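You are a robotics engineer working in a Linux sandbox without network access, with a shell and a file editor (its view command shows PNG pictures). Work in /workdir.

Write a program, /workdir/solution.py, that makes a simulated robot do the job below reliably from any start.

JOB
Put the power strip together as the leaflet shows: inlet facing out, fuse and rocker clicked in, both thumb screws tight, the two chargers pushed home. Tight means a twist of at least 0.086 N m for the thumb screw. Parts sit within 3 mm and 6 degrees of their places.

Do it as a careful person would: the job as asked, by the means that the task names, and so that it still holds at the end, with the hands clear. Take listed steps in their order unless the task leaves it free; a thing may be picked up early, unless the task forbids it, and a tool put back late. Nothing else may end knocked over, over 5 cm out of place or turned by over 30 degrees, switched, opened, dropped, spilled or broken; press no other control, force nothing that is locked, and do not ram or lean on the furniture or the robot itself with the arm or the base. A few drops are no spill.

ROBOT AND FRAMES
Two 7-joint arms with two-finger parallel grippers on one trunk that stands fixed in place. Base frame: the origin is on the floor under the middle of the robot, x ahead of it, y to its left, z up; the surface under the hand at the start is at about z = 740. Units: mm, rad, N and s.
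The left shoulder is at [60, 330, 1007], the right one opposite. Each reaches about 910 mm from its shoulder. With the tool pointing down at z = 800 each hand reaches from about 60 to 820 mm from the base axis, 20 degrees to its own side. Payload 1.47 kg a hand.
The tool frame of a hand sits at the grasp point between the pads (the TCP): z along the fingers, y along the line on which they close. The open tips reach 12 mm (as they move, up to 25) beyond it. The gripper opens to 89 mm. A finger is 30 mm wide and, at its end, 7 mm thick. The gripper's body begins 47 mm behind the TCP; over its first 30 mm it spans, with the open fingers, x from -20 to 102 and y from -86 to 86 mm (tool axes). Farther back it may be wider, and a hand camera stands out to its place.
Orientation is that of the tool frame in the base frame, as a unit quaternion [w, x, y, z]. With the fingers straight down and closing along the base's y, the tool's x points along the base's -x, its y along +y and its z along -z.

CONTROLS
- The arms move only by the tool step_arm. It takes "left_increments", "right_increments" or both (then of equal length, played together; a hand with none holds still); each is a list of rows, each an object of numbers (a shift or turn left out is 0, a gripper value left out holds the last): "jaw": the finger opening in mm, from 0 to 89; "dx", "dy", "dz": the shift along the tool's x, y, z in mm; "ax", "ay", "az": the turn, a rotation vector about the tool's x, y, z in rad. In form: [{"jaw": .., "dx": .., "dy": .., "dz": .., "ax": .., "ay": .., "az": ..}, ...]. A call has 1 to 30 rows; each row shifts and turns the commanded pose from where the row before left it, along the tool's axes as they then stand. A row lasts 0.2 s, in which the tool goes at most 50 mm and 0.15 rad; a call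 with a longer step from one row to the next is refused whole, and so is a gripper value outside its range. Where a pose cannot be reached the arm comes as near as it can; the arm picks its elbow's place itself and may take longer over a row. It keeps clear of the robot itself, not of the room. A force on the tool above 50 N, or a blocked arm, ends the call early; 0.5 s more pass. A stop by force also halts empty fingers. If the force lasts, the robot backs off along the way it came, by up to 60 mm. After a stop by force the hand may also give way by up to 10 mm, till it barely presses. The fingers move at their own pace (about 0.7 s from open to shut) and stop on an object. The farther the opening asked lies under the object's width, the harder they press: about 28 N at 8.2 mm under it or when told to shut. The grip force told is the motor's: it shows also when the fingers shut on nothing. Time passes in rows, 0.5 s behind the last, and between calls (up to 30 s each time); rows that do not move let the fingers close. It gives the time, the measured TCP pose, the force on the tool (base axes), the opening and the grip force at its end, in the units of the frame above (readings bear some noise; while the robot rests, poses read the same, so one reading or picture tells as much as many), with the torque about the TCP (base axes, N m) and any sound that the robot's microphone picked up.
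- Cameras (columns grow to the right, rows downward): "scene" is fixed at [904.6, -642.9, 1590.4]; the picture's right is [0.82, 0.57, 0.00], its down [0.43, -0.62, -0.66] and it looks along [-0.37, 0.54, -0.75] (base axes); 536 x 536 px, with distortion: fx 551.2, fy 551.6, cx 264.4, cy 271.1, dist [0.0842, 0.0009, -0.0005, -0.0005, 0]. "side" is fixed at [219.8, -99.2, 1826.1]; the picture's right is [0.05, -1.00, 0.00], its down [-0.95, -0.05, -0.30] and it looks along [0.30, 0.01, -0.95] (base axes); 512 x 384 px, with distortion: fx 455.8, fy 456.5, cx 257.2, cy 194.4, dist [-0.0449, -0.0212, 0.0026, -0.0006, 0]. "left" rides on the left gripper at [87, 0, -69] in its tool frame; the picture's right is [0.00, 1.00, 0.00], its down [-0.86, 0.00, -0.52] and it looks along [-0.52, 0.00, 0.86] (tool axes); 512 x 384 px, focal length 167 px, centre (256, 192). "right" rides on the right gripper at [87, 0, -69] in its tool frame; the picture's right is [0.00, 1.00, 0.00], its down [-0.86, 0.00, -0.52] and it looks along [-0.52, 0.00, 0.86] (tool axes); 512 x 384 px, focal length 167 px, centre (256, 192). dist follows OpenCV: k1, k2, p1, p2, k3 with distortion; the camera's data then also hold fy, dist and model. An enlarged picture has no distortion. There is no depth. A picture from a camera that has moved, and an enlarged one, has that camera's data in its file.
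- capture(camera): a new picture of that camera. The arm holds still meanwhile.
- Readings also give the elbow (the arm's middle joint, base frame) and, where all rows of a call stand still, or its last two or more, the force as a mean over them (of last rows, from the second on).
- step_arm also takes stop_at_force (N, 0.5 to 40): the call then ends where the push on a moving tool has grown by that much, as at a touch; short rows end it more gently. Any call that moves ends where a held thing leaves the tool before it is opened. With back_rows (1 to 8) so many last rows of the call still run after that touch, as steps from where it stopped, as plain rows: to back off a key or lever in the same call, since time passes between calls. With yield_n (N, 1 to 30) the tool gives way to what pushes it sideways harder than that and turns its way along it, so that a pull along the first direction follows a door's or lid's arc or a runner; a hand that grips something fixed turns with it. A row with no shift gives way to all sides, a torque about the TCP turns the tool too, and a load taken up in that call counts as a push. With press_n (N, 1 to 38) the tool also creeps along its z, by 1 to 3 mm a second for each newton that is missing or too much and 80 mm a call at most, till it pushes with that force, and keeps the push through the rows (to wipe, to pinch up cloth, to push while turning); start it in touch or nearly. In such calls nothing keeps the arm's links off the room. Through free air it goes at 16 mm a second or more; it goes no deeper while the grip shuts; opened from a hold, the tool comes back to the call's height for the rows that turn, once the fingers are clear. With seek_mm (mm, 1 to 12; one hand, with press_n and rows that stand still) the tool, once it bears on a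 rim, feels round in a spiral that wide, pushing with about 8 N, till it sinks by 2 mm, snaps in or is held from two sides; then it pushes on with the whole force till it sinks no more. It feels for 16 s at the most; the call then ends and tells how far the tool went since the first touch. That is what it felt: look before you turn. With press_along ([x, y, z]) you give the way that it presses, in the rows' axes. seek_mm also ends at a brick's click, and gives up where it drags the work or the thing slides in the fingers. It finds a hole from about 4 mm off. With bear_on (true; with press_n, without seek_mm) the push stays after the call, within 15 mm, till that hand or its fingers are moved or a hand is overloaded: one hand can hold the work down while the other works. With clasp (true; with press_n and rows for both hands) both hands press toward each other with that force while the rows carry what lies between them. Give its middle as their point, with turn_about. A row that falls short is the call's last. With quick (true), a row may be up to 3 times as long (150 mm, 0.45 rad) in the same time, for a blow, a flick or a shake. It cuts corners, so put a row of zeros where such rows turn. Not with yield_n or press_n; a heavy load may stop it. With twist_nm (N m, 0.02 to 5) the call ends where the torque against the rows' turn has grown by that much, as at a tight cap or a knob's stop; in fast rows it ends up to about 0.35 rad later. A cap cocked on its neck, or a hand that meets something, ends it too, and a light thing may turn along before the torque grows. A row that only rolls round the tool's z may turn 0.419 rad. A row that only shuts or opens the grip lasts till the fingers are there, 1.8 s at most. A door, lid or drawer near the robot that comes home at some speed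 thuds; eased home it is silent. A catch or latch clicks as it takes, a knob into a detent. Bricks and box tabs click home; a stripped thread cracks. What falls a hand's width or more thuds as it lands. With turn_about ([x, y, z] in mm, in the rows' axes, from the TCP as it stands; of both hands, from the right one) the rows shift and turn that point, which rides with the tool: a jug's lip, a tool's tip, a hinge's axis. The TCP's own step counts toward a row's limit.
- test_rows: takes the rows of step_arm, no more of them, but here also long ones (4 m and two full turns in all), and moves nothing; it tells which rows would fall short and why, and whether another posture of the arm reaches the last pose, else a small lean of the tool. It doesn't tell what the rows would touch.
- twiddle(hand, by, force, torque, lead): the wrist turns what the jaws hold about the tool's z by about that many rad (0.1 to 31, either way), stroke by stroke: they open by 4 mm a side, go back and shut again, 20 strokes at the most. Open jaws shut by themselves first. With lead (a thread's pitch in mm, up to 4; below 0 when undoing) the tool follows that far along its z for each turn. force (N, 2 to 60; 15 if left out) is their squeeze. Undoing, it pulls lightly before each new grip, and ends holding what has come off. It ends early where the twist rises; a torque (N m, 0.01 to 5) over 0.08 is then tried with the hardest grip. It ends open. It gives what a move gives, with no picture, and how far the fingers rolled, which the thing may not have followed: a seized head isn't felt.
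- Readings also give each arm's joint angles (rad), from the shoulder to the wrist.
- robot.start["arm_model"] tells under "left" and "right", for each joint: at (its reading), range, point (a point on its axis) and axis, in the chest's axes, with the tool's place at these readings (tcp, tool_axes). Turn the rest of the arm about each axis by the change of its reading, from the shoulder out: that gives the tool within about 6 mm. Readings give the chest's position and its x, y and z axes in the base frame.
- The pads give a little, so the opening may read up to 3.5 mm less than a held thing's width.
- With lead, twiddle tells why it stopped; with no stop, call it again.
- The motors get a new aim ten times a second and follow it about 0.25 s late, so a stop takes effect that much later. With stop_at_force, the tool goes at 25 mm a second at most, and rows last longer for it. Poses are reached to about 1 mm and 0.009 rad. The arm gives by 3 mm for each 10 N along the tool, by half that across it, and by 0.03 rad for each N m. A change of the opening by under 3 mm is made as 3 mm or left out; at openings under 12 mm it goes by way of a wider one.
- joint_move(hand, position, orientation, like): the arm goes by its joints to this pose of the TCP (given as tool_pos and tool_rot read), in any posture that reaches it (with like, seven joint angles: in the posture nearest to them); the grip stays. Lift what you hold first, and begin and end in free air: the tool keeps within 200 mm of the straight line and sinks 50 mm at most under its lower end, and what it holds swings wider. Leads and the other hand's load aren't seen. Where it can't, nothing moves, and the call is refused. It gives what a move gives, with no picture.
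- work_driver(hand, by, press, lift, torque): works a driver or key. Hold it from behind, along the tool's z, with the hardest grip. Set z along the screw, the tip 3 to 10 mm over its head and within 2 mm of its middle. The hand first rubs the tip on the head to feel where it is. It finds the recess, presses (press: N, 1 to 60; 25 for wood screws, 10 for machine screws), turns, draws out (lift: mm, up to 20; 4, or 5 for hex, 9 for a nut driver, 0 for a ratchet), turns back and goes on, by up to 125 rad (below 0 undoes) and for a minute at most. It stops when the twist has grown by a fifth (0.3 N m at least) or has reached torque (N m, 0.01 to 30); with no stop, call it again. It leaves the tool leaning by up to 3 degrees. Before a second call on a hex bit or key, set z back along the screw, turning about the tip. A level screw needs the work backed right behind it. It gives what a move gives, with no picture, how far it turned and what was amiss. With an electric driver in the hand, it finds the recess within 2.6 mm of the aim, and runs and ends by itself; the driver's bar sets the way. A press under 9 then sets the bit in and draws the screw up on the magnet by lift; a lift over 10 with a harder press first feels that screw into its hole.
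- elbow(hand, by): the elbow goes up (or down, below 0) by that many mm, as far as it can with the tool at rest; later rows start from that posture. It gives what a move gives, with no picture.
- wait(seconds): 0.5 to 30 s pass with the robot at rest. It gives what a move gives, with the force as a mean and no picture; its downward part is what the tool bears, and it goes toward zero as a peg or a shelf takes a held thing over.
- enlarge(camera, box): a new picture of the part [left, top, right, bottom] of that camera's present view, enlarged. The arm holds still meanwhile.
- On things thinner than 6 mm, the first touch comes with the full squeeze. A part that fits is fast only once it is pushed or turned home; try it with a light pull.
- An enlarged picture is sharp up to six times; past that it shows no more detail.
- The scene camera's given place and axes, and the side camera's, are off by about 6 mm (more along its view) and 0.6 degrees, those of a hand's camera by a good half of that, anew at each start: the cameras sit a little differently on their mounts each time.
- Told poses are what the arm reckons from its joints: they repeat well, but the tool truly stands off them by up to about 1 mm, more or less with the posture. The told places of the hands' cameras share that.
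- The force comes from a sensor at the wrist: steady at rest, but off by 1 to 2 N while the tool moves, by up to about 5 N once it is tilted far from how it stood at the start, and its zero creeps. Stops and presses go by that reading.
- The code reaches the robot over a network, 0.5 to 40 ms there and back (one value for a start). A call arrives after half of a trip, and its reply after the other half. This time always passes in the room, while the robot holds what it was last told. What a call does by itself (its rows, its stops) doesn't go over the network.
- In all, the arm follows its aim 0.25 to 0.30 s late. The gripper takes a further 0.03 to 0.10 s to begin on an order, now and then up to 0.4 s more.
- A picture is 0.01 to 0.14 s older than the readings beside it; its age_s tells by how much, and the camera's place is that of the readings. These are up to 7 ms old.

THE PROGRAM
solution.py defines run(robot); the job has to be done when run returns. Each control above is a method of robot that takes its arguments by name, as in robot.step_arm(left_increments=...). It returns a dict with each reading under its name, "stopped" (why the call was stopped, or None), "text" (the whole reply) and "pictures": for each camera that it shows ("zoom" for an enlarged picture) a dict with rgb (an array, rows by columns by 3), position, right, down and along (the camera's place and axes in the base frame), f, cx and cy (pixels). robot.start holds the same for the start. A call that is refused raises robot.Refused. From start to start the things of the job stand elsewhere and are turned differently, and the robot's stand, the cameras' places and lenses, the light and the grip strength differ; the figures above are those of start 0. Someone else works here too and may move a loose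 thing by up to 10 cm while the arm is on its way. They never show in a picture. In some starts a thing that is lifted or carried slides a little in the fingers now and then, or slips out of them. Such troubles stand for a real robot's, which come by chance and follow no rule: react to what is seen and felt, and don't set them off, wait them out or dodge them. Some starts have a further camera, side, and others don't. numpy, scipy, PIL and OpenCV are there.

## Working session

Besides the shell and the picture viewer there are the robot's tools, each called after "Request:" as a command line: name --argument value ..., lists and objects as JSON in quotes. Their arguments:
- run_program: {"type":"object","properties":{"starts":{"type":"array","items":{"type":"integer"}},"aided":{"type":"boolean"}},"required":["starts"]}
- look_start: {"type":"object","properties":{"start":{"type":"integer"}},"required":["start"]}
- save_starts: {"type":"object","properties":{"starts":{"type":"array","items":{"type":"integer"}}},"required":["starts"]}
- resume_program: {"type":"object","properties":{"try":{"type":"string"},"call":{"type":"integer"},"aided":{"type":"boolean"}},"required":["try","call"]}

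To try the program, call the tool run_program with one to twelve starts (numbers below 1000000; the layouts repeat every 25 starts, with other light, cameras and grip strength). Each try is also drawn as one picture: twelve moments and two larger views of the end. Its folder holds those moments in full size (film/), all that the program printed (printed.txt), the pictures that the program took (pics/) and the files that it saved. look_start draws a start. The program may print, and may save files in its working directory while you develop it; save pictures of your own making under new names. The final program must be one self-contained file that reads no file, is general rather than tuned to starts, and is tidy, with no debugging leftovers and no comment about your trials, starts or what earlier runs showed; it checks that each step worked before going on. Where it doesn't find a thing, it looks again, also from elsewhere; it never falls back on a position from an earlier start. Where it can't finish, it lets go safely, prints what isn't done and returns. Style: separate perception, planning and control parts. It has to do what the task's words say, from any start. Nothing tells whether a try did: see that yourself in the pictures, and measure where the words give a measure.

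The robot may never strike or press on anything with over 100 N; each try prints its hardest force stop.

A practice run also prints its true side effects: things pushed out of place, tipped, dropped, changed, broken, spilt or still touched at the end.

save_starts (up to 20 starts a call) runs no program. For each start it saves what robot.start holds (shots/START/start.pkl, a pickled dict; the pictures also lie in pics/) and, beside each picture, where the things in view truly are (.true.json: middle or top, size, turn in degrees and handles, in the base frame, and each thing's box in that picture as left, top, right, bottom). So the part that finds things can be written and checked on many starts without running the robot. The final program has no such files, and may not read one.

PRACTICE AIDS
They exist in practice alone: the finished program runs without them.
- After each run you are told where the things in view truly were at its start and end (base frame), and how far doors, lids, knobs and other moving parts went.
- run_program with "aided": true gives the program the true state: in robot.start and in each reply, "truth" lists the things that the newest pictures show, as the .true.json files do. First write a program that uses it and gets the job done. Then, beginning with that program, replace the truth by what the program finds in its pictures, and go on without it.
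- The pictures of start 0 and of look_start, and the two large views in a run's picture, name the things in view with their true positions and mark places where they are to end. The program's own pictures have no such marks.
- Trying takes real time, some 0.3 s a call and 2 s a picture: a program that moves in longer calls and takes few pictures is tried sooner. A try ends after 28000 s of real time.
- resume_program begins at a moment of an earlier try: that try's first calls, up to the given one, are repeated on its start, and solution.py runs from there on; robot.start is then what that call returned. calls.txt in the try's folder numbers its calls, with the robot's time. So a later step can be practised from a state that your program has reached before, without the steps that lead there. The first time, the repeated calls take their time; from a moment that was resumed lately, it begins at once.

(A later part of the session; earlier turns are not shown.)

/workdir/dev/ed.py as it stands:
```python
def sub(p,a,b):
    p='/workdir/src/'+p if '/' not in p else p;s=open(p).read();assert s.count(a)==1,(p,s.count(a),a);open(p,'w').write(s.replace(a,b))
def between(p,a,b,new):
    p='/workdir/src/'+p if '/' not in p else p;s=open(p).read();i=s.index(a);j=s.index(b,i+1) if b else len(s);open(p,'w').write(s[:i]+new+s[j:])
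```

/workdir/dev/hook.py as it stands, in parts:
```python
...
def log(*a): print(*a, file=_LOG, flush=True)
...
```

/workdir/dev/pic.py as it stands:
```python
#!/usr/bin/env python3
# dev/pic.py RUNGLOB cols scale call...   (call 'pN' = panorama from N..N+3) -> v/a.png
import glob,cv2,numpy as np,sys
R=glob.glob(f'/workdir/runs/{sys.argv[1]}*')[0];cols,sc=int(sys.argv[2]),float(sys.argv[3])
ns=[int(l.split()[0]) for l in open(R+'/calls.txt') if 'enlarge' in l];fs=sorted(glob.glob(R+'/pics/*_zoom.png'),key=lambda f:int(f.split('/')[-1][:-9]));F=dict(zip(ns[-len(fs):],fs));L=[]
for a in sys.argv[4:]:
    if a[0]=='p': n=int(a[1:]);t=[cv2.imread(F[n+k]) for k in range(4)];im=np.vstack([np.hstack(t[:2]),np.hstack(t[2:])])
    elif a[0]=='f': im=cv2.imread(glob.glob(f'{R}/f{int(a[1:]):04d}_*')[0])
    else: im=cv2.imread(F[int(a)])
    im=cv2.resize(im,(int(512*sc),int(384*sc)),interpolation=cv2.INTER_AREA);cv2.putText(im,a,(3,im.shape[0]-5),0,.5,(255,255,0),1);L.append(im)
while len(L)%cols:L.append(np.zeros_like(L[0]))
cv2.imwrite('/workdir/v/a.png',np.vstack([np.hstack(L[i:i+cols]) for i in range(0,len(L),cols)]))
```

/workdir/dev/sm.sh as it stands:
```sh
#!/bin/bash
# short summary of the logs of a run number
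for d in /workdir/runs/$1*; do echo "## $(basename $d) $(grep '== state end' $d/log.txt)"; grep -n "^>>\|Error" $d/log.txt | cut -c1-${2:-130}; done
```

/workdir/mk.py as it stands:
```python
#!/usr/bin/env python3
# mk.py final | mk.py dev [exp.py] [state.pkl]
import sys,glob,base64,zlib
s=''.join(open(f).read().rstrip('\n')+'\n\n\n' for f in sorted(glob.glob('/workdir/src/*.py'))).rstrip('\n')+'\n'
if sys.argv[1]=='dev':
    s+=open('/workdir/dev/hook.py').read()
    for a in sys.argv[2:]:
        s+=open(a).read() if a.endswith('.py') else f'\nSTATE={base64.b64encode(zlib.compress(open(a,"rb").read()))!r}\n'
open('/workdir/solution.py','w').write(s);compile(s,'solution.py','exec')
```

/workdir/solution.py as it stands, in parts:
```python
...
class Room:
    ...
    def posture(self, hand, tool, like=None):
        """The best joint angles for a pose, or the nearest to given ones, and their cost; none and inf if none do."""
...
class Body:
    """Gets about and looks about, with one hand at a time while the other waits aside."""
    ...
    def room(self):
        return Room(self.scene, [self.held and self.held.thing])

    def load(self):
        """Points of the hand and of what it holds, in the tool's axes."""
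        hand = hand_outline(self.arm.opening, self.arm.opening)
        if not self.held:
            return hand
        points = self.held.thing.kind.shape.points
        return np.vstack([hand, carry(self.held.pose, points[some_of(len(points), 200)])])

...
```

```bash
cd /workdir; ls runs/027_start1476 runs/027_start1476/film; grep -n "enlarge" runs/027_start1476/calls.txt | tail -30 | cut -c1-100 | awk '{printf "%s ",$1}'; echo; tail -42 runs/027_start1486/calls.txt | cut -c1-110
```

```text
runs/027_start1476:
calls.txt
film
film.png
pics
printed.txt
solution.py

runs/027_start1476/film:
00_0s.png
01_23s.png
02_50s.png
03_73s.png
04_97s.png
05_125s.png
06_167s.png
07_214s.png
08_289s.png
09_374s.png
10_473s.png
11_592s.png
433:433 434:434 435:435 436:436 437:437 439:439 441:441 443:443 446:446 447:447 448:448 449:449 450:450 451:451 452:452 453:453 454:454 455:455 456:456 457:457 458:458 459:459 460:460 461:461 462:462 463:463 464:464 466:466 468:468 470:470 
650 1044.4 s joint_move
651 1044.4 s enlarge
652 1047.3 s joint_move
653 1047.3 s enlarge
654 1050.0 s joint_move
655 1050.1 s enlarge
656 1067.0 s step_arm
657 1070.0 s joint_move
658 1070.0 s enlarge
659 1070.0 s enlarge
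660 1070.1 s enlarge
661 1070.1 s enlarge
662 1070.2 s enlarge
663 1070.4 s enlarge
664 1071.5 s enlarge
665 1071.8 s enlarge
666 1073.5 s enlarge
667 1077.0 s joint_move
668 1077.0 s enlarge
669 1079.9 s joint_move
670 1079.9 s enlarge
671 1082.7 s joint_move
672 1082.7 s enlarge
673 1098.0 s step_arm
674 1101.0 s joint_move
675 1101.0 s enlarge
676 1101.0 s enlarge
677 1101.0 s enlarge
678 1101.0 s enlarge
679 1101.1 s enlarge
680 1101.3 s enlarge
681 1102.6 s enlarge
682 1102.9 s enlarge
683 1104.2 s enlarge
684 1107.7 s joint_move
685 1107.7 s enlarge
686 1110.5 s joint_move
687 1110.5 s enlarge
688 1113.3 s joint_move
689 1113.3 s enlarge
690 1127.8 s step_arm
691 1130.7 s joint_move
```

View /workdir/runs/027_start1476/film.png

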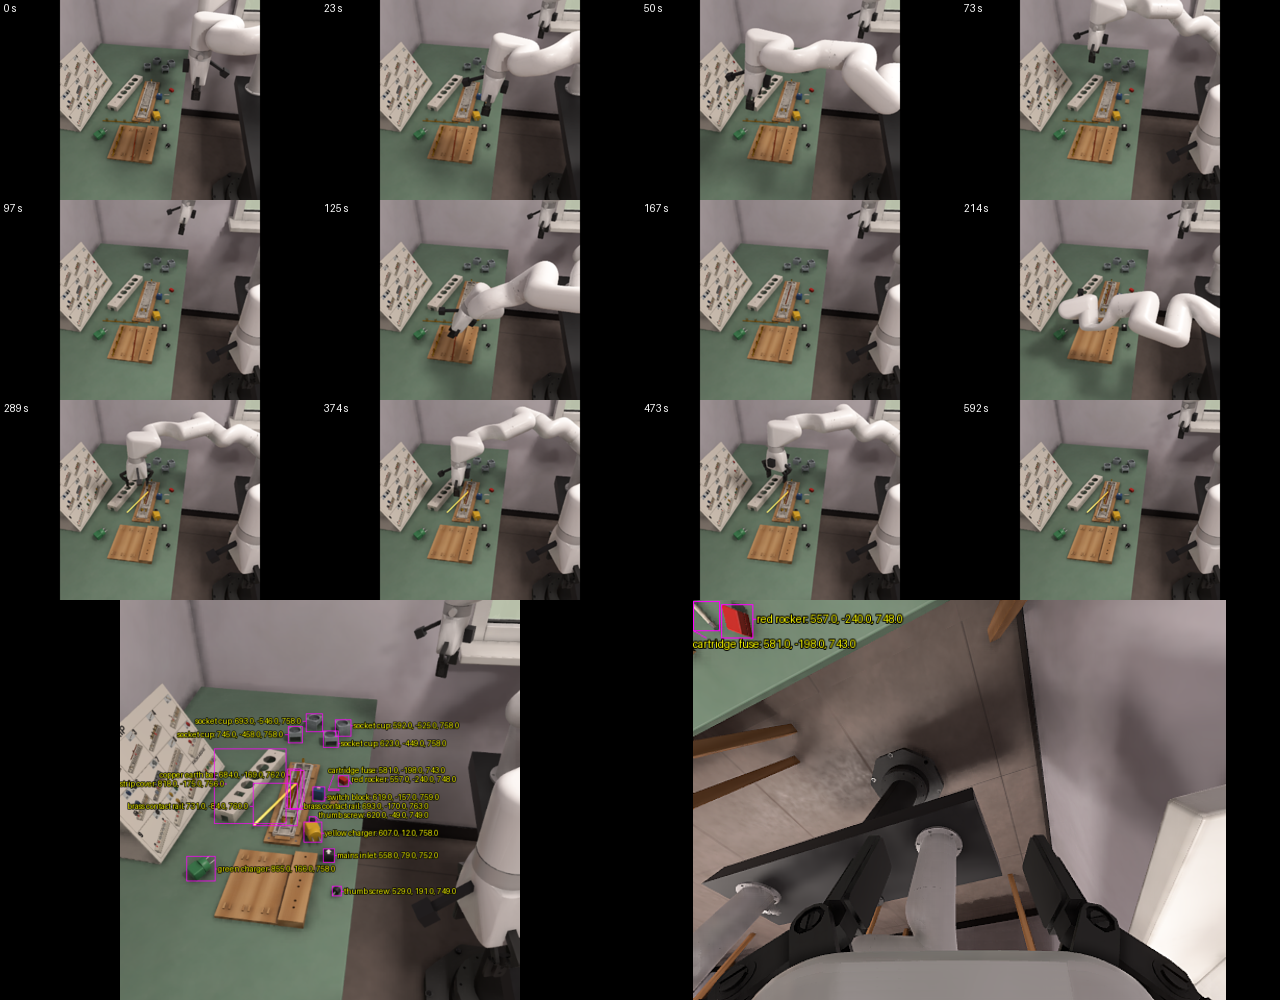

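```bash
cd /workdir && python3 dev/pic.py '027*1476' 3 0.9 466 468 470 && cp v/a.png v/b.png && python3 dev/pic.py '027*1486' 3 0.9 685 687 689 && python3 -c "
import cv2,numpy as np
a=cv2.imread('v/b.png');b=cv2.imread('v/a.png');w=min(a.shape[1],b.shape[1]);cv2.imwrite('v/a.png',np.vstack([a[:,:w],b[:,:w]]))"; cat dev/hook.py
```

```text
# ---------------------------------------------------------------- dev hooks (never in the final file)
import pickle, time, base64, zlib, traceback, sys
np.set_printoptions(precision=2, suppress=True, linewidth=200)
_LOG = open('log.txt', 'w'); _N = dict(call=0, pic=0, fit=0); _FITS = []
def log(*a): print(*a, file=_LOG, flush=True)
_print = print
def print(*a, **k):
    _print(*a, **k) if k.get('file') else _print('>>', *a, file=_LOG, flush=True)
_TR = {}
def _truth(r):
    T = r.get('truth') or []
    for t in (T.get('things', []) if isinstance(T, dict) else T):
        try:
            v = np.array([*(t.get('centre') or t.get('top')), t.get('yaw') or 0, t.get('tilt') or 0], float); old = _TR.setdefault(t['name'], [])
            if all(np.abs(v - o)[:3].max() > 0.9 or np.abs(v - o)[3:].max() > 4 for o in old):
                old.append(v)
                if 0 in _N or 'FIRST' in globals(): log('  TRUE', t['name'], v)
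        except Exception as e:
            if 'err' not in _TR: _TR['err'] = 1; log('truth?', e, t)
class Spy:
    def __init__(s, r): s.r = r; s.start = r.start; s.Refused = r.Refused; s.last = r.start
    def __getattr__(s, name):
        f = getattr(s.r, name)
        def g(**k):
            try: r = f(**k)
            except s.Refused as e: log('  REFUSED', name, e); raise
            _N['call'] += 1
            if name == 'enlarge':
                _N['pic'] += 1; r['pictures']['zoom']['n'] = _N['call']; _truth(r); return r
            h = k.get('hand') or ('left' if 'left_increments' in k else 'right'); s.last = r
            rows = k.get(h + '_increments', []); opt = {a: (np.round(b, 2).tolist()) for a, b in k.items() if 'increments' not in a and a not in ('hand', 'position', 'orientation', 'like')}
            extra = [l for l in r['text'].split('\n') if l and not l.startswith(('left_', 'right_', 'time_s', 'chest')) and 'joints allow' not in l and 'stops so far' not in l]
            extra = [l.split('; the commanded')[0].replace('the force on the tool changed by as much as was asked', 'force') for l in extra]
            log(f"  #{_N['call']} t{r['time_s']:.1f} {name[:4]} {h[0]} n{len(rows)} j{rows[0].get('jaw','') if rows else ''}", opt or '', np.array(r[h + '_tool_pos']), 'F', np.array(r[h + '_contact_force']), 'w', r[h + '_grip_width'], r[h + '_finger_force'],
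                ('dq %.2f' % np.abs(np.array(k['like']) - r[h + '_joint angles']).max()) if 'like' in k else '', *extra)
            return r
        return g
_pf = Camera.picture_from
def _picture_from(s, raw):
    p = _pf(s, raw); p.n = raw.get('n'); p.hand = s.arm.hand; return p
Camera.picture_from = _picture_from
KINDS = {k.name: k for k in [*COUNTS, LEAFLET]}; _SH = {id(k.shape): k.name for k in KINDS.values()}
def _overlay(p, shape, T, lab):
    im = p.rgb[:, :, ::-1].copy(); P, uv, n, _ = p.outline(shape, T, 900)
    for u, nn in zip(uv, n): cv2.circle(im, tuple(np.round(u * 8).astype(int)), 7, (0, 255, 0) if p.edge_support(u[None], nn[None], 1.6) > .5 else (0, 0, 255), -1, cv2.LINE_AA, 3)
    cv2.putText(im, lab, (3, 16), 0, .55, (0, 255, 255), 1, cv2.LINE_AA); return im
def _note(who, p, shape, start, e, more=''):
    d = offset(e.pose, start); name = _SH.get(id(shape), '?')
    if 'held' in who: d = np.kron(np.eye(2), p.tool[:3, :3]).T @ d
    log(f'  fit#{p.n} {who} {name} e{e.edges:.2f} c{e.colour:.2f} seen{e.seen:.2f} d', d[:3], d[3:] / DEG, 'at', e.pose[:3, 3], more)
    cv2.imwrite(f'f{p.n:04d}_{who}.jpg', _overlay(p, shape, e.pose, f'{p.n} {who} {e.edges:.2f} {e.colour:.2f}'), [1, 92])
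    _FITS.append(dict(n=p.n, who=who, kind=name, start=start, pose=e.pose, tool=p.tool, cam=p.pose, balance=p.balance, hand=p.hand, edges=e.edges, colour=e.colour, opening=_W.arm.opening,
                      obstacles=[(_SH.get(id(a), 'hand'), b, c) for a, b, c in p.obstacles]))
_bf = best_fit; _pl = plainest
def best_fit(p, shape, poses, *a, **k):
    e = _bf(p, shape, poses, *a, **k); who = sys._getframe(1).f_code.co_name; e.src = (p, shape, poses[0])
    if who == 'locate_seat': _note('locate', p, shape, poses[0], e)
    if who == 'follow': _note('tight', p, shape, poses[0], e)
    return e
def plainest(m, *es):
    e = _pl(m, *es); who = sys._getframe(1).f_code.co_name
    if who != 'refit': _note(who.replace('fit_held', 'held').replace('fit_in_seat', 'inspect'), *es[0].src, e, '/'.join(f'{a.edges:.2f}' for a in es))
    return e
_rf = Scene.refit
def _refit(s, p, kind, pose):
    e = _rf(s, p, kind, pose); who = sys._getframe(2).f_code.co_name
    if who != '_id2': _note('rescan' if who == 'scan' else 'follow', p, kind.shape, pose, e)
    return e
Scene.refit = _refit
_pt = plan_transfer
def plan_transfer(room, thing, *a, **k):
    t = time.time(); p = _pt(room, thing, *a, **k); ln = lambda T: round(np.arccos(np.clip(-T[2, 2], -1, 1)) / DEG)
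    log(f' plan {thing.kind.name}', thing.position, f'{time.time()-t:.1f}s', p and (p.hand, 'w', float(p.grip.width), 'lean', ln(p.source.part @ p.grip.tool), ln(p.target.part @ p.grip.tool), 'cost', round(float(p.cost), 2), p.final, inverse(p.grip.tool)[:3, 3]))
    return p
def save_state(w, tag):
    st = dict(things=[(t.kind.name, t.pose, t.score, t.seat and SEATS.index(t.seat)) for t in w.scene.things], scene={k: v for k, v in vars(w.scene).items() if k not in ('things', 'last_places')}, tag=tag, hand=w.arm.hand, call=_N['call'],
              arms={h: (a.aim, {k: v for k, v in vars(a.camera).items() if k not in ('robot', 'arm')}) for h, a in w.arms.items()})
    pickle.dump(st, open(f'state_{tag}.pkl', 'wb')); log(f'== state {tag} call {_N["call"]} cpu {time.process_time():.0f}')
def load_state(w, blob):
    st = pickle.loads(zlib.decompress(base64.b64decode(blob))); vars(w.scene).update(st['scene']); w.arm = w.arms[st['hand']]; _N['call'] = st['call']
    w.scene.things = [Thing(KINDS[n], p, s, None if d is None else SEATS[d]) for n, p, s, d in st['things']]
    global FIRST; FIRST = st.get('tag')
    for h, (aim, cam) in st['arms'].items(): w.arms[h].aim = aim; vars(w.arms[h].camera).update(cam)
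_wi = Assembler.__init__
def _init(s, r):
    global _W
    _W = s; _wi(s, r)
Assembler.__init__ = _init
_do = Assembler.fill
def _do2(s, seat):
    i = [a is seat for a in SEATS].index(True); k = _N[i] = _N.get(i, -1) + 1; save_state(s, f'{i}' + 'abcdefghijklmnopqrstuvwxyz'[k % 26] * (k > 0)); log('STEP', i, seat.kind.name)
    if i == 0 and not k:
        for h, a in s.arms.items(): log('mount', h, offset(a.camera.in_tool, CAMERA_IN_TOOL) / [1, 1, 1, DEG, DEG, DEG], np.sqrt(np.diag(a.camera.doubt)) / [1, 1, 1, DEG, DEG, DEG])
        log('table', s.scene.table_low, s.scene.table_high, [(t.kind.name[:6], *t.position.round().astype(int).tolist(), round(float(t.score), 2)) for t in s.scene.things])
    return _do(s, seat)
Assembler.fill = _do2
_ho = Handler.height_over
def _ho2(s, part):
    h = _ho(s, part)
    if sys._getframe(1).f_code.co_name == 'insert' and _N.get('h') != h: log('  high', round(h, 2))
    _N['h'] = h; return h
Handler.height_over = _ho2
_is = inspect_seat
def inspect_seat(*a):
    m = _is(*a); log('  misfit', m and np.array([m.along, m.across, m.high, m.angle / DEG])); return m
_id = Scene.identify
def _id2(s, cam, pic, kind, blob):
    e = _id(s, cam, pic, kind, blob); log(f'  ident#{_N["call"]} {kind.name} e{e.edges:.2f} c{e.colour:.2f} seen{e.seen:.2f} s{e.score:.2f}', e.pose[:3, 3].round(), e.pose[2, :3]); return e
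Scene.identify = _id2
_st = Scene.study
def _st2(s, P, t):
    p0, t0 = t.pose, time.process_time(); _st(s, P, t)
    for p in P: _note('study', p, t.kind.shape, p0, replace(fit(p, t.kind.shape, t.pose, Estimate(t.pose, covariance_of(.1, .1))), pose=t.pose))
    log(f'  STUDIED {t.kind.name} s{t.score:.2f} kept {t in s.things}', t.position, round(heading(t.pose[:3, 0]) / DEG), round(np.arccos(np.clip(t.pose[2, 2], -1, 1)) / DEG), f'{time.process_time() - t0:.0f}s')
Scene.study = _st2
_fg = Scene.forget
def _fg2(s, t): log('  FORGET', t.kind.name, t.position.round(), sys._getframe(2).f_code.co_name); _fg(s, t)
Scene.forget = _fg2
_pr = Arm.press
def _pr2(s, *a):
    _pr(s, *a); log('  pressed', round(s.force[2]), 'high', round((s.pose - sys._getframe(1).f_locals['tool'])[2, 3], 1))
Arm.press = _pr2
_run = run
def main(robot): _run(robot)
def run(robot):
    try: main(Spy(robot))
    except Exception: log(traceback.format_exc()); _print(traceback.format_exc()[-300:])
    pickle.dump(_FITS, open('fits.pkl', 'wb')); save_state(_W, 'end')
```

View /workdir/v/a.png

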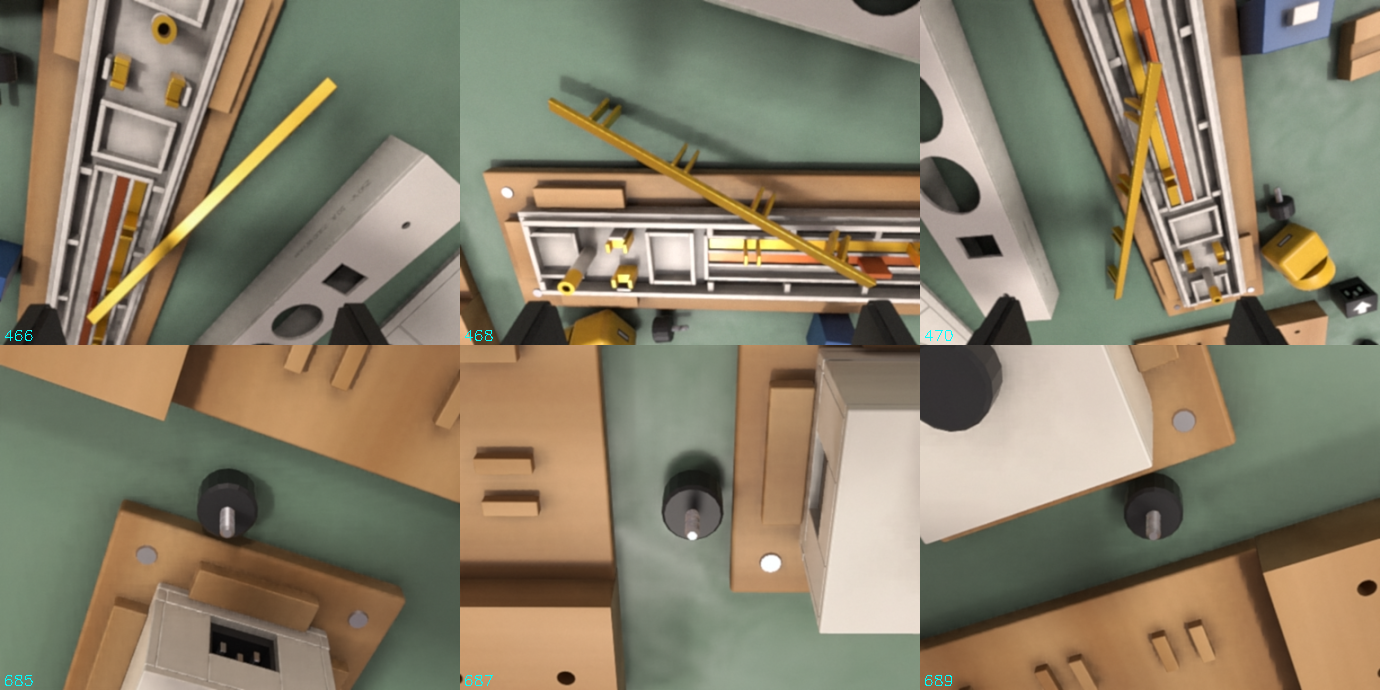

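```bash
cd /workdir && cp solution.py old/solution_027.py && python3 - <<'EOF'
exec(open('/workdir/dev/ed.py').read())
sub('/workdir/dev/hook.py','_run = run\n','''_tv = Body.travel
def _tv2(s, tool, like=None):
    q0 = s.arm.joints
    try: return _tv(s, tool, like)
    except Trouble as e:
        if 'free way' in str(e):
            log('  NOWAY', s.arm.hand, tool[:3, 3], tool[:3, 2], 'posture', s.room().posture(s.arm.hand, tool, like)[0], sys._getframe(2).f_code.co_name); save_state(s, f'way{_N["call"]}')
            pickle.dump((s.arm.hand, q0, tool, like, s.load(), s.held and s.held.thing.position), open(f'way{_N["call"]}.pkl', 'wb'))
        raise
Body.travel = _tv2
_run = run
''')
sub('/workdir/dev/hook.py','''    return p
def save_state''','''    if not p: save_state(_W, f'plan{_N["call"]}')
    return p
def save_state''')
EOF
./mk.py dev
```

```text
(no output)
```

Request:
run_program --starts '[1478,1483,1484,1486]' --aided true

```text
start 1478: the program ran to its end; ended at 1177 s after 594 calls; force stops 0; side effects: none; picture: runs/028_start1478/film.png
truly, at the start (base frame, mm): copper earth bar middle [272.0, 53.0, 749.0], turned 86.0 degrees; brass contact rail middle [448.0, 229.0, 758.0], turned -92.0 degrees; brass contact rail middle [554.0, 137.0, 750.0], turned -115.0 degrees; mains inlet middle [311.0, -246.0, 752.0], turned -17.0 degrees; switch block middle [331.0, 50.0, 759.0], turned 26.0 degrees; socket cup middle [510.0, -372.0, 758.0], turned -47.0 degrees; socket cup middle [461.0, -297.0, 758.0], turned -99.0 degrees; socket cup middle [299.0, -386.0, 758.0], turned 50.0 degrees; socket cup middle [623.0, -357.0, 758.0], turned 38.0 degrees; strip cover middle [548.0, -140.0, 756.0], turned -85.0 degrees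; cartridge fuse middle [350.0, -171.0, 743.0], turned -69.0 degrees; red rocker middle [283.0, -127.0, 748.0], turned 44.0 degrees; thumb screw middle [393.0, 360.0, 749.0], turned -56.0 degrees; thumb screw middle [277.0, 246.0, 749.0], turned -17.0 degrees; green charger middle [300.0, 349.0, 758.0], turned -134.0 degrees; yellow charger middle [675.0, 314.0, 758.0], turned 89.0 degrees
truly, at the end (base frame, mm): copper earth bar middle [434.0, -119.0, 762.0], turned -90.0 degrees; brass contact rail middle [425.0, -119.0, 763.0], turned 90.0 degrees; brass contact rail middle [444.0, -119.0, 763.0], turned 90.0 degrees; mains inlet middle [434.0, 64.0, 765.0], turned -90.0 degrees; switch block middle [434.0, -4.0, 772.0], turned -90.0 degrees; socket cup middle [434.0, -50.0, 771.0], turned 90.0 degrees; socket cup middle [434.0, -96.0, 771.0], turned 90.0 degrees; socket cup middle [434.0, -188.0, 771.0], turned -90.0 degrees; socket cup middle [434.0, -142.0, 771.0], turned -90.0 degrees; strip cover middle [434.0, -80.0, 775.0], turned -90.0 degrees; cartridge fuse middle [435.0, 24.0, 766.0], turned 90.0 degrees; red rocker middle [434.0, -4.0, 793.0], turned -90.0 degrees; thumb screw middle [434.0, 46.0, 792.0], turned 63.0 degrees; thumb screw middle [434.0, -225.0, 792.0], turned 150.0 degrees; green charger middle [433.0, -50.0, 792.0], turned 90.0 degrees; yellow charger middle [434.0, -142.0, 792.0], turned 90.0 degrees

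start 1483: the program ran to its end; ended at 1639 s after 878 calls; force stops 0; side effects: none; picture: runs/028_start1483/film.png
truly, at the start (base frame, mm): copper earth bar middle [711.0, 158.0, 754.0], turned 152.0 degrees; brass contact rail middle [505.0, 23.0, 750.0], turned -2.0 degrees; brass contact rail middle [462.0, 321.0, 750.0], turned -152.0 degrees; mains inlet middle [388.0, 67.0, 752.0], turned 96.0 degrees; switch block middle [393.0, -266.0, 759.0], turned -149.0 degrees; socket cup middle [712.0, -528.0, 758.0], turned -45.0 degrees; socket cup middle [432.0, -578.0, 758.0], turned -135.0 degrees; socket cup middle [511.0, -465.0, 758.0], turned -125.0 degrees; socket cup middle [595.0, -418.0, 758.0], turned 101.0 degrees; strip cover middle [635.0, -177.0, 756.0], turned -97.0 degrees; cartridge fuse middle [374.0, -171.0, 743.0], turned -105.0 degrees; red rocker middle [471.0, -193.0, 748.0], turned 90.0 degrees; thumb screw middle [717.0, -132.0, 749.0], turned 148.0 degrees; thumb screw middle [506.0, 189.0, 757.0], turned 135.0 degrees; green charger middle [426.0, -56.0, 758.0], turned -31.0 degrees; yellow charger middle [679.0, 38.0, 758.0], turned -61.0 degrees
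truly, at the end (base frame, mm): copper earth bar middle [534.0, -219.0, 762.0], turned 90.0 degrees; brass contact rail middle [544.0, -219.0, 763.0], turned 90.0 degrees; brass contact rail middle [525.0, -219.0, 763.0], turned -90.0 degrees; mains inlet middle [534.0, -35.0, 765.0], turned -90.0 degrees; switch block middle [534.0, -104.0, 772.0], turned -90.0 degrees; socket cup middle [535.0, -288.0, 771.0], turned -90.0 degrees; socket cup middle [534.0, -196.0, 771.0], turned 90.0 degrees; socket cup middle [534.0, -242.0, 771.0], turned -90.0 degrees; socket cup middle [534.0, -150.0, 771.0], turned -90.0 degrees; strip cover middle [534.0, -180.0, 775.0], turned -90.0 degrees; cartridge fuse middle [535.0, -76.0, 766.0], turned -90.0 degrees; red rocker middle [534.0, -104.0, 793.0], turned 89.0 degrees; thumb screw middle [534.0, -325.0, 792.0], turned -77.0 degrees; thumb screw middle [534.0, -54.0, 792.0], turned 65.0 degrees; green charger middle [534.0, -150.0, 792.0], turned 90.0 degrees; yellow charger middle [534.0, -242.0, 792.0], turned -90.0 degrees

start 1484: the program ran to its end; ended at 1341 s after 704 calls; force stops 0; side effects: none; picture: runs/028_start1484/film.png
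truly, at the start (base frame, mm): copper earth bar middle [675.0, 290.0, 757.0], turned -90.0 degrees; brass contact rail middle [771.0, 437.0, 750.0], turned 164.0 degrees; brass contact rail middle [812.0, 344.0, 756.0], turned 18.0 degrees; mains inlet middle [534.0, 288.0, 752.0], turned 95.0 degrees; switch block middle [602.0, 45.0, 759.0], turned -79.0 degrees; socket cup middle [521.0, -289.0, 758.0], turned 99.0 degrees; socket cup middle [672.0, -276.0, 758.0], turned 120.0 degrees; socket cup middle [525.0, -81.0, 758.0], turned -146.0 degrees; socket cup middle [682.0, -380.0, 758.0], turned -112.0 degrees; strip cover middle [810.0, -28.0, 756.0], turned -87.0 degrees; cartridge fuse middle [581.0, 6.0, 743.0], turned -115.0 degrees; red rocker middle [573.0, 150.0, 748.0], turned 157.0 degrees; thumb screw middle [763.0, 232.0, 757.0], turned -56.0 degrees; thumb screw middle [822.0, 165.0, 749.0], turned 74.0 degrees; green charger middle [514.0, 107.0, 758.0], turned -112.0 degrees; yellow charger middle [559.0, 213.0, 758.0], turned -100.0 degrees
truly, at the end (base frame, mm): copper earth bar middle [684.0, -69.0, 762.0], turned -90.0 degrees; brass contact rail middle [694.0, -69.0, 763.0], turned 90.0 degrees; brass contact rail middle [675.0, -69.0, 763.0], turned 90.0 degrees; mains inlet middle [685.0, 114.0, 765.0], turned -90.0 degrees; switch block middle [684.0, 46.0, 772.0], turned 90.0 degrees; socket cup middle [684.0, -46.0, 771.0], turned -90.0 degrees; socket cup middle [684.0, 0.0, 771.0], turned 90.0 degrees; socket cup middle [684.0, -138.0, 771.0], turned 90.0 degrees; socket cup middle [684.0, -93.0, 771.0], turned 90.0 degrees; strip cover middle [684.0, -31.0, 775.0], turned -90.0 degrees; cartridge fuse middle [685.0, 74.0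, 766.0], turned 90.0 degrees; red rocker middle [684.0, 46.0, 793.0], turned 90.0 degrees; thumb screw middle [684.0, 96.0, 792.0], turned 96.0 degrees; thumb screw middle [684.0, -175.0, 792.0], turned 163.0 degrees; green charger middle [683.0, 0.0, 791.0], turned 90.0 degrees; yellow charger middle [683.0, -93.0, 791.0], turned 90.0 degrees

start 1486: the program ran to its end; ended at 1272 s after 758 calls; force stops 0; side effects: none; picture: runs/028_start1486/film.png
truly, at the start (base frame, mm): copper earth bar middle [605.0, 274.0, 757.0], turned 78.0 degrees; brass contact rail middle [745.0, 226.0, 750.0], turned 91.0 degrees; brass contact rail middle [663.0, 190.0, 758.0], turned -90.0 degrees; mains inlet middle [462.0, 62.0, 752.0], turned -173.0 degrees; switch block middle [430.0, -308.0, 759.0], turned -48.0 degrees; socket cup middle [469.0, -217.0, 758.0], turned 111.0 degrees; socket cup middle [711.0, -389.0, 758.0], turned 55.0 degrees; socket cup middle [521.0, -418.0, 758.0], turned 28.0 degrees; socket cup middle [447.0, -476.0, 758.0], turned -157.0 degrees; strip cover middle [683.0, -145.0, 756.0], turned -96.0 degrees; cartridge fuse middle [461.0, -71.0, 743.0], turned -97.0 degrees; red rocker middle [503.0, -4.0, 748.0], turned -144.0 degrees; thumb screw middle [552.0, 331.0, 749.0], turned 160.0 degrees; thumb screw middle [567.0, 62.0, 752.0], turned -162.0 degrees; green charger middle [438.0, 182.0, 758.0], turned 107.0 degrees; yellow charger middle [431.0, 120.0, 758.0], turned 177.0 degrees
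truly, at the end (base frame, mm): copper earth bar middle [585.0, -169.0, 762.0], turned 90.0 degrees; brass contact rail middle [594.0, -169.0, 763.0], turned 90.0 degrees; brass contact rail middle [575.0, -169.0, 763.0], turned -90.0 degrees; mains inlet middle [584.0, 15.0, 765.0], turned -90.0 degrees; switch block middle [584.0, -54.0, 772.0], turned 90.0 degrees; socket cup middle [584.0, -100.0, 771.0], turned -90.0 degrees; socket cup middle [584.0, -146.0, 771.0], turned -90.0 degrees; socket cup middle [584.0, -238.0, 771.0], turned -90.0 degrees; socket cup middle [584.0, -192.0, 771.0], turned 90.0 degrees; strip cover middle [584.0, -130.0, 775.0], turned -90.0 degrees; cartridge fuse middle [584.0, -26.0, 766.0], turned 90.0 degrees; red rocker middle [584.0, -54.0, 793.0], turned 91.0 degrees; thumb screw middle [585.0, -4.0, 792.0], turned -167.0 degrees; thumb screw middle [567.0, 62.0, 752.0], turned -162.0 degrees; green charger middle [438.0, 182.0, 758.0], turned 107.0 degrees; yellow charger middle [431.0, 120.0, 758.0], turned 177.0 degrees
```

```bash
cd /workdir && dev/sm.sh 028 | awk '{k=$0; sub(/^[0-9]+:/,"",k); if(k!=last) print; last=k}'; grep -h "NOWAY" runs/028*/log.txt | cut -c1-200; grep -h "^table" runs/028*/log.txt | cut -c1-60; grep -n "STUDIED\| None" runs/028*/log.txt | cut -c10-150 | head -20; ls runs/028*/ | grep "plan\|way"
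```

```text
## 028_start1478 == state end call 586 cpu 238
807:>> The power strip is assembled.
## 028_start1483 == state end call 877 cpu 436
121:>> earth bar: the part slipped from the fingers
492:>> socket cup: the part slipped from the fingers
1122:>> The power strip is assembled.
## 028_start1484 == state end call 702 cpu 314
511:>> cover: no grip on the cover was found
829:>> green charger: no hand reaches the green charger from above
921:>> The power strip is assembled.
## 028_start1486 == state end call 757 cpu 451
478:>> socket cup: a part isn't where it was
774:>> thumb screw: no grip on the thumb screw was found
954:>> Giving up: no grip on the thumb screw was found
957:>> Not done: thumb screw, green charger, yellow charger
table [ 233.23 -727.53] [928.95 569.75] [('base', 434, -79, 
table [ 328.6  -828.26] [1030.36  467.96] [('base', 536, -18
table [ 473.25 -682.63] [1180.04  622.31] [('base', 686, -30
table [ 382.28 -776.64] [1084.09  520.42] [('base', 585, -13
start1483/log.txt:143:  STUDIED earth bar s0.70 kept True [710.5  156.6  754.67] 153 3 11s
start1483/log.txt:512:  STUDIED socket cup s0.89 kept True [ 510.41 -469.62  758.  ] 49 0 23s
start1483/log.txt:517:  misfit None
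start1483/log.txt:594:  STUDIED socket cup s0.86 kept True [ 727.2  -447.07  758.  ] -8 180 23s
start1483/log.txt:599:  misfit None
start1483/log.txt:658:  STUDIED socket cup s0.75 kept True [ 383.06 -122.34  760.82] 81 90 26s
start1483/log.txt:747:  STUDIED rocker s0.74 kept True [ 471.59 -193.01  748.  ] 90 0 40s
start1483/log.txt:1046:  STUDIED yellow charger s0.71 kept True [679.34  37.13 757.56] 118 100 20s
start1484/log.txt:508: plan cover [953.33  93.97 783.19] 4.6s None
start1484/log.txt:527:  STUDIED cover s0.88 kept True [810.14 -28.06 756.5 ] -87 0 25s
start1484/log.txt:545:  misfit None
start1484/log.txt:839:  STUDIED green charger s0.64 kept True [685.43  -0.12 802.81] -90 1 45s
start1486/log.txt:477:  STUDIED socket cup s0.86 kept True [ 699.12 -482.18  758.  ] 59 0 23s
start1486/log.txt:490:  misfit None
start1486/log.txt:692: plan thumb screw [567.33  61.68 752.17] 1.2s None
start1486/log.txt:771: plan thumb screw [567.33  61.68 752.17] 1.3s None
start1486/log.txt:787:  STUDIED thumb screw s0.62 kept True [566.87  61.93 752.  ] -150 180 15s
start1486/log.txt:790: plan thumb screw [566.87  61.93 752.  ] 1.2s None
start1486/log.txt:807:  STUDIED thumb screw s0.63 kept True [566.87  61.95 752.  ] 45 180 16s
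start1486/log.txt:810: plan thumb screw [566.87  61.95 752.  ] 1.3s None
state_plan415.pkl
state_plan561.pkl
state_plan603.pkl
state_plan619.pkl
state_plan636.pkl
state_plan653.pkl
state_plan670.pkl
state_plan687.pkl
state_plan704.pkl
state_plan721.pkl
state_plan738.pkl
state_plan755.pkl
```

```bash
cd /workdir && for s in 1478 1483; do awk '{c=substr($4,1,1); if(c!=p){printf "%s%s ",p,(n>1?n:""); n=0; if($1-m>=25){printf "[%d|%d] ",$1,$2;m=$1}} n++; p=c}' runs/027_start$s/calls.txt | cut -c1-1100; echo; done; grep -n "cover\|^table" runs/028_start1484/log.txt | cut -c1-150 | head -14;  grep "^table" runs/028_start1484/log.txt
```

```text
 e3 s e2 s e2 s e s e3 s e2 s e2 s e s [25|18] j2 e22 j [50|43] e26 [76|78] j3 e15 j e11 [106|101] j e11 j e8 j2 e2 [131|118] s5 e j e2 s e s5 e2 j3 e s5 [158|169] e j2 e2 s e s5 e2 j4 s4 j e6 [187|217] j e4 s4 j e15 [212|247] j2 e2 j2 e8 j2 e2 s7 [237|284] e j2 e2 s e s6 e2 j4 e3 s7 [266|358] e j e2 s e s4 e2 j e s8 j4 [292|403] e s5 e j e2 s e s4 e2 j3 e s5 [319|446] e j e2 s e s5 e2 j3 e2 s5 e j2 [345|489] e2 s e s5 e2 j e s5 e j e2 s e s5 [374|536] e2 j3 e s5 e j2 e2 s e s6 e2 [400|586] j e5 j e7 j e2 s5 e j2 [425|610] e2 s e s5 e2 j e s5 e j2 e s e s7 [456|660] e j3 e s5 e j2 e2 s e s5 e2 j [481|714] e s10 j e2 s7 e j2 e2 [507|761] s e s5 e2 j4 e2 s2 t e2 s t e2 s [532|936] t e2 s2 j2 e2 s5 e j3 e2 s e s4 [558|978] e2 j3 e2 s2 t e2 s t e2 s t e2 s2 j3 [583|1156] e s7 e j4 e2 s e s4 e2 j e [608|1193] s12 j2 e s5 e j3 e2 [634|1234] s e s4 e2 j e s11 

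 e3 s e2 s e2 s e s e3 s e2 s e2 s e s [25|19] j2 e25 [52|49] j e19 j2 e20 [94|90] j e17 j e15 [128|107] j e18 s j e18 [167|158] j2 e13 j e7 j2 [192|177] e7 j e15 j e15 [231|200] j2 e17 j e18 [269|229] j e21 j e15 [307|253] j3 e6 s3 j e j2 e s j e13 [339|295] j e s6 e s4 j s7 j e12 [373|364] j3 e j3 e s j2 e12 s j [398|399] e16 j e s7 [423|435] e j2 e2 s e s5 e2 j3 e s5 e j2 [449|484] e j e2 s e s6 e2 j5 e2 s5 [475|540] e j2 e2 s e s5 e2 j e3 s5 e j [500|602] e2 s e s4 e2 j s e s e s e s4 e2 j s [525|632] e s e s e s e s e s e s e s e s e s5 e2 j [550|653] s e s e s e s e s e s e s e s e s e s5 e2 [575|672] j s e s e s e s4 e2 j e s9 j [600|708] e2 j e13 j e j e j e s j e12 [636|769] j e2 j e14 j e j e j e s [661|806] j e19 j e s5 [688|825] e j e2 s e s5 e2 j2 e s5 e j e2 [713|868] s e s5 e2 j3 e s5 e j2 e2 s e [738|924] s5 e2 j2 e2 s5 e j2 e j e2 s e [763|966] s5 e2 s4 j e19 [794|1006] s j e20 s j e11 [829|1042] j e8 j2 e s5 e j2 e s5 [855|1092] j e2 s5 e j2 e j e2 s e s5 e2 s [880|1133] j e22 j2 [905|1155] e s5 e j e j e s5 j e s5 e j2 [931|1190] e2 s e s5 e2 j e s5 e j e s e s7 [9

33:  ident#57 cover e0.64 c0.95 seen0.68 s0.61 [947.  80. 790.] [-0.13  0.99  0.  ]
34:  ident#58 cover e0.65 c0.53 seen0.94 s0.42 [821.  37. 770.] [-0.01 -1.    0.03]
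35:  ident#59 cover e0.26 c0.93 seen0.82 s0.24 [470. 385. 769.] [-0.  1.  0.]
36:  ident#60 cover e0.60 c0.72 seen0.87 s0.47 [809.  19. 757.] [0. 0. 1.]
50:  fit#78 rescan cover e0.56 c0.93 seen0.81 d [ 6.7  14.31 -6.94] [2.79 0.99 1.27] at [953.33  93.97 783.19] 
89:  ident#129 cover e0.19 c0.89 seen0.89 s0.18 [ 470. -402.  768.] [-0.    1.    0.03]
90:  ident#130 cover e0.23 c0.40 seen0.70 s0.13 [517. -17. 769.] [0.03 1.   0.1 ]
106:table [ 473.25 -682.63] [1180.04  622.31] [('base', 686, -30, 747, 0.76), ('rack', 686, 290, 740, 0.8), ('switch', 603, 46, 759, 0.95), ('rail', 7
507:STEP 10 cover
508: plan cover [953.33  93.97 783.19] 4.6s None
510:  FORGET cover [953.  94. 783.] bring
511:>> cover: no grip on the cover was found
514:  ident#422 cover e0.93 c1.00 seen0.94 s0.93 [810. -29. 756.] [0. 0. 1.]
524:  fit#430 study cover e0.93 c0.90 seen0.91 d [-0.17  0.54  0.42] [ 0.05  0.05 -0.03] at [810.14 -28.06 756.5 ] 
table [ 473.25 -682.63] [1180.04  622.31] [('base', 686, -30, 747, 0.76), ('rack', 686, 290, 740, 0.8), ('switch', 603, 46, 759, 0.95), ('rail', 771, 438, 750, 0.85), ('earth ', 675, 290, 757, 0.92), ('inlet', 535, 288, 752, 0.91), ('rocker', 574, 151, 748, 0.88), ('cradle', 572, -30, 740, 0.87), ('cover', 953, 94, 783, 0.53), ('socket', 526, -80, 758, 0.95), ('rail', 812, 344, 756, 0.91), ('thumb ', 822, 166, 749, 0.72), ('socket', 682, -381, 758, 0.89), ('socket', 672, -277, 758, 0.86), ('yellow', 560, 213, 758, 0.69), ('socket', 521, -290, 758, 0.9), ('green ', 515, 108, 758, 0.59), ('thumb ', 764, 234, 757, 0.66), ('fuse', 581, 4, 743, 0.6), ('leafle', 777, 11, 740, 1.0), ('leafle', 781, -69, 740, 1.0)]
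```

```bash
cd /workdir && sed -n 296,375p src/30_vision.py; cat dev/data.py | head -20; cat runs/027_start1483/pics/100_zoom.json
```

```text
class Camera:
    """A hand's camera. It learns its place on the hand from pictures of the fingers."""

    def __init__(self, robot, arm):
        self.robot, self.arm = robot, arm
        self.in_tool, self.doubt = CAMERA_IN_TOOL, covariance_of(6, 0.6)
        self.told_offsets, self.last_tool = [], None
        self.balance = np.ones(3, np.float32)

    def picture_from(self, raw):
        """The told place of the camera is steadier than the tool's readings, so the tool's pose is taken from it."""
        axes = Rotation.from_matrix(np.array([raw["right"], raw["down"], raw["along"]]).T).as_matrix()
        told = frame(axes, raw["position"])
        self.told_offsets.append(offset(inverse(self.arm.pose) @ told, CAMERA_IN_TOOL))
        tool = told @ inverse(nudged(CAMERA_IN_TOOL, np.median(self.told_offsets, 0)))
        picture, self.last_tool = Picture(raw, tool, self.in_tool, self.balance), tool
        opening = round(self.arm.opening)
        picture.obstacles = [(hand_shape(opening, opening, with_camera=False), tool @ FINGER_AXES, 0.6)]
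        return picture

    def _enlarge(self, centre, zoom):
        half = np.array([256, 192]) / zoom
        centre = np.clip(centre, half, (512, 384) - half)
        reply = self.robot.enlarge(camera=self.arm.hand, box=np.r_[centre - half, centre + half].tolist())
        return reply["pictures"]["zoom"]

    def picture(self, centre, zoom):
        return self.picture_from(self._enlarge(centre, zoom))

    def panorama(self):
        """The view ahead of the fingers, put together from four enlarged pictures."""
        tiles = [[self._enlarge((column, row), 256 / 88) for column in (168, 344)] for row in (66, 198)]
        rgb = np.vstack([np.hstack([tile["rgb"] for tile in row]) for row in tiles])
        return self.picture_from({**tiles[0][0], "rgb": rgb})

    def faces(self, point):
        x, y, z = carry(inverse(self.arm.pose @ self.in_tool), point)
        return abs(x) < 1.3 * z and -1.05 * z < y < 0.7 * z

    def picture_of(self, points, margin, least_zoom=1.0):
        """A picture as large as will hold the points, with a margin in mm around them."""
        local = carry(inverse(self.arm.pose @ self.in_tool), np.reshape(points, (-1, 3)))
        scale = 167.4 / np.maximum(local[:, 2:], 20)
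        low = np.maximum(((local[:, :2] - margin) * scale).min(0), (-256, -192))
        high = np.minimum(((local[:, :2] + margin) * scale).max(0), (256, 120))
        zoom = np.clip(((512, 384) / np.maximum(high - low, 1)).min(), least_zoom, 6)
        return self.picture((low + high) / 2 + (256, 192), zoom)

    def learn_colours(self, picture):
        """Takes the table, the commonest greenish colour, as the reference."""
        pixels = picture.smooth[::3, ::3].reshape(-1, 3)
        tints = np.log((pixels[:, ::2] + 6) / (pixels[:, 1:2] + 6))
        greenish = (tints.sum(1) < -0.25) & (tints.max(1) < -0.03)
        self.balance = TABLE_RGB / np.median(pixels[greenish], 0)

    def learn_place(self, picture):
        """Corrects the camera's place by where the fingers show. Tells whether they were made out."""
        shape, expected = finger_shape(self.arm.opening), picture.tool @ FINGER_AXES
        picture.obstacles = []
        axes = np.kron(np.eye(2), picture.tool[:3, :3])
        prior = Estimate(expected, axes @ self.doubt @ axes.T)
        leeway = min(2.5 * np.sqrt(self.doubt[:3, :3].trace()), 12)
        poses = [shifted(expected, depth * picture.pose[:3, 2]) for depth in spread(-leeway, leeway, 2)]
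        seen = max((fit(picture, shape, pose, prior)
                    for pose in search(picture, shape, poses, leeway, picture.pose[:3, :2].T)),
                   key=lambda estimate: estimate.edges, default=prior)
        if seen.edges < 0.3:
            return False
        self.in_tool = FINGER_AXES @ inverse(seen.pose) @ picture.pose
        self.doubt = axes.T @ seen.covariance @ axes
        return True

    def study_fingers(self):
        """Refines the camera's place by pictures of the fingertips: of each alone, once it is roughly known."""
        tip = corners_of(box(16, around(self.arm.opening / 2 + 5, 6), around(fingertip(self.arm.opening) - 8, 8), ""))
        tips = [tip, tip * [1, -1, 1]]
        for points in tips if self.doubt[:3, :3].trace() < 4 and self.arm.opening > 20 else [np.vstack(tips)]:
            self.learn_place(self.picture_of(carry(self.arm.pose, points), 2 + np.sqrt(self.doubt[:3, :3].trace())))


import glob,json,cv2,numpy as np
STARTS=(101,228,354,406,532,659,712,840,916,1017,1120,1224)
def rawpic(f):
    d=json.load(open(f[:-4]+'.json'));d['rgb']=cv2.imread(f)[:,:,::-1].copy();d['file']=f;return d
def zooms(run): return sorted(glob.glob(f'/workdir/runs/{run}/pics/*_zoom.png'))
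def truth(s):
    th={}
    for f in glob.glob(f'/workdir/shots/{s%25}/pics/*.true.json'):
        for t in json.load(open(f))['things']: th[(t['name'],tuple(t['centre']))]=t
    return list(th.values())
{"position": [668.8, -179.8, 1109.4], "right": [-0.0013, -1.0, -0.0025], "down": [-0.9326, 0.0002, 0.361], "along": [-0.361, 0.0028, -0.9326], "f": 1004.3, "cx": 604.3, "cy": 229.2, "age_s": 0.022}
```

```bash
cd /workdir && sed -n 14,34p runs/028_start1484/log.txt | cut -c1-110 | grep -v ident; for r in 027_start1483 027_start1478 028_start1484; do awk 'p!="enlarge" && $4=="enlarge" && $1>24 && $1<200 {printf "%s ",$1} {p=$4}' runs/$r/calls.txt; echo; done; cat dev/t_scan.py
```

```text
  #52 t50.0 join l n0 j  [ 739.6  319.8 1026.6] F [-0.4 -0.7 -0.2] w 88.8 0.0 dq 0.01
27 53 74 95 113 129 149 169 183 192 
27 50 79 95 107 119 129 136 138 141 147 152 158 161 164 170 181 188 197 
27 53 74 95 115 125 144 152 155 158 164 168 175 178 181 187 192 198 
exec(open('/workdir/dev/off.py').read())
ims=[]
for st in map(int,sys.argv[1:]):
    F=Fake(st);F.calibrate();sc=Scene();t0=time.time();pans=[]
    for k in (0,1,2,3,4,5): c=F.at(k);sc.scan(c);pans.append(c.panorama())
    msg=[]
    for t in truth(st):
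        K=KIND_OF[t['name']];th=min(sc.of_kind(K),key=lambda a:length(a.position-t['centre']),default=None)
        if th is None: msg.append(f'MISS {K.name} {t["centre"]}');continue
        d=th.position-t['centre'];per=360/K.symmetry;dy=(heading(th.pose[:3,0])/DEG-t['yaw']+per/2)%per-per/2 if K.rests[0] is Z else 0;tl=np.arccos(th.pose[2,2])/DEG-t.get('tilt',0) if K is not FUSE else 0
        if length(d)>3.5 or abs(dy)>2.5 or abs(tl)>4 or th.score<.45: msg.append(f'{K.name} {d} yaw {dy:.0f} tilt {tl:.0f} s {th.score:.2f}')
    print(st,f'{time.time()-t0:.0f}s',F.n,[(a.kind.name,*a.position[:2].round().tolist(),round(heading(a.pose[:3,0])/DEG),round(float(a.score),2)) for a in sc.things if a.kind in(LEAFLET,BASE)],msg)
    pickle.dump(([(a.kind.name,a.pose,a.score) for a in sc.things],sc.table_low,sc.table_high),open(f'/workdir/d2/scene{st}.pkl','wb'))
    tile([overlay(p,[(a.kind.shape,a.pose,f'{a.score:.2f}') for a in sc.things],.5) for p in pans],3,f'/workdir/v/scan{st}.png')
```

```bash
cd /workdir && python3 dev/pic.py '027*1483' 4 0.68 p27 p53 p74 p95 && cp v/a.png v/b.png && python3 dev/pic.py '027*1478' 4 0.68 p27 p50 p79 p95 && cp v/a.png v/c.png && python3 dev/pic.py '028*1484' 4 0.68 p27 p53 p74 p95 && python3 -c "
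import cv2,numpy as np
cv2.imwrite('v/a.png',np.vstack([cv2.imread(f'v/{k}.png') for k in 'bca']))"
```

```text
(no output)
```

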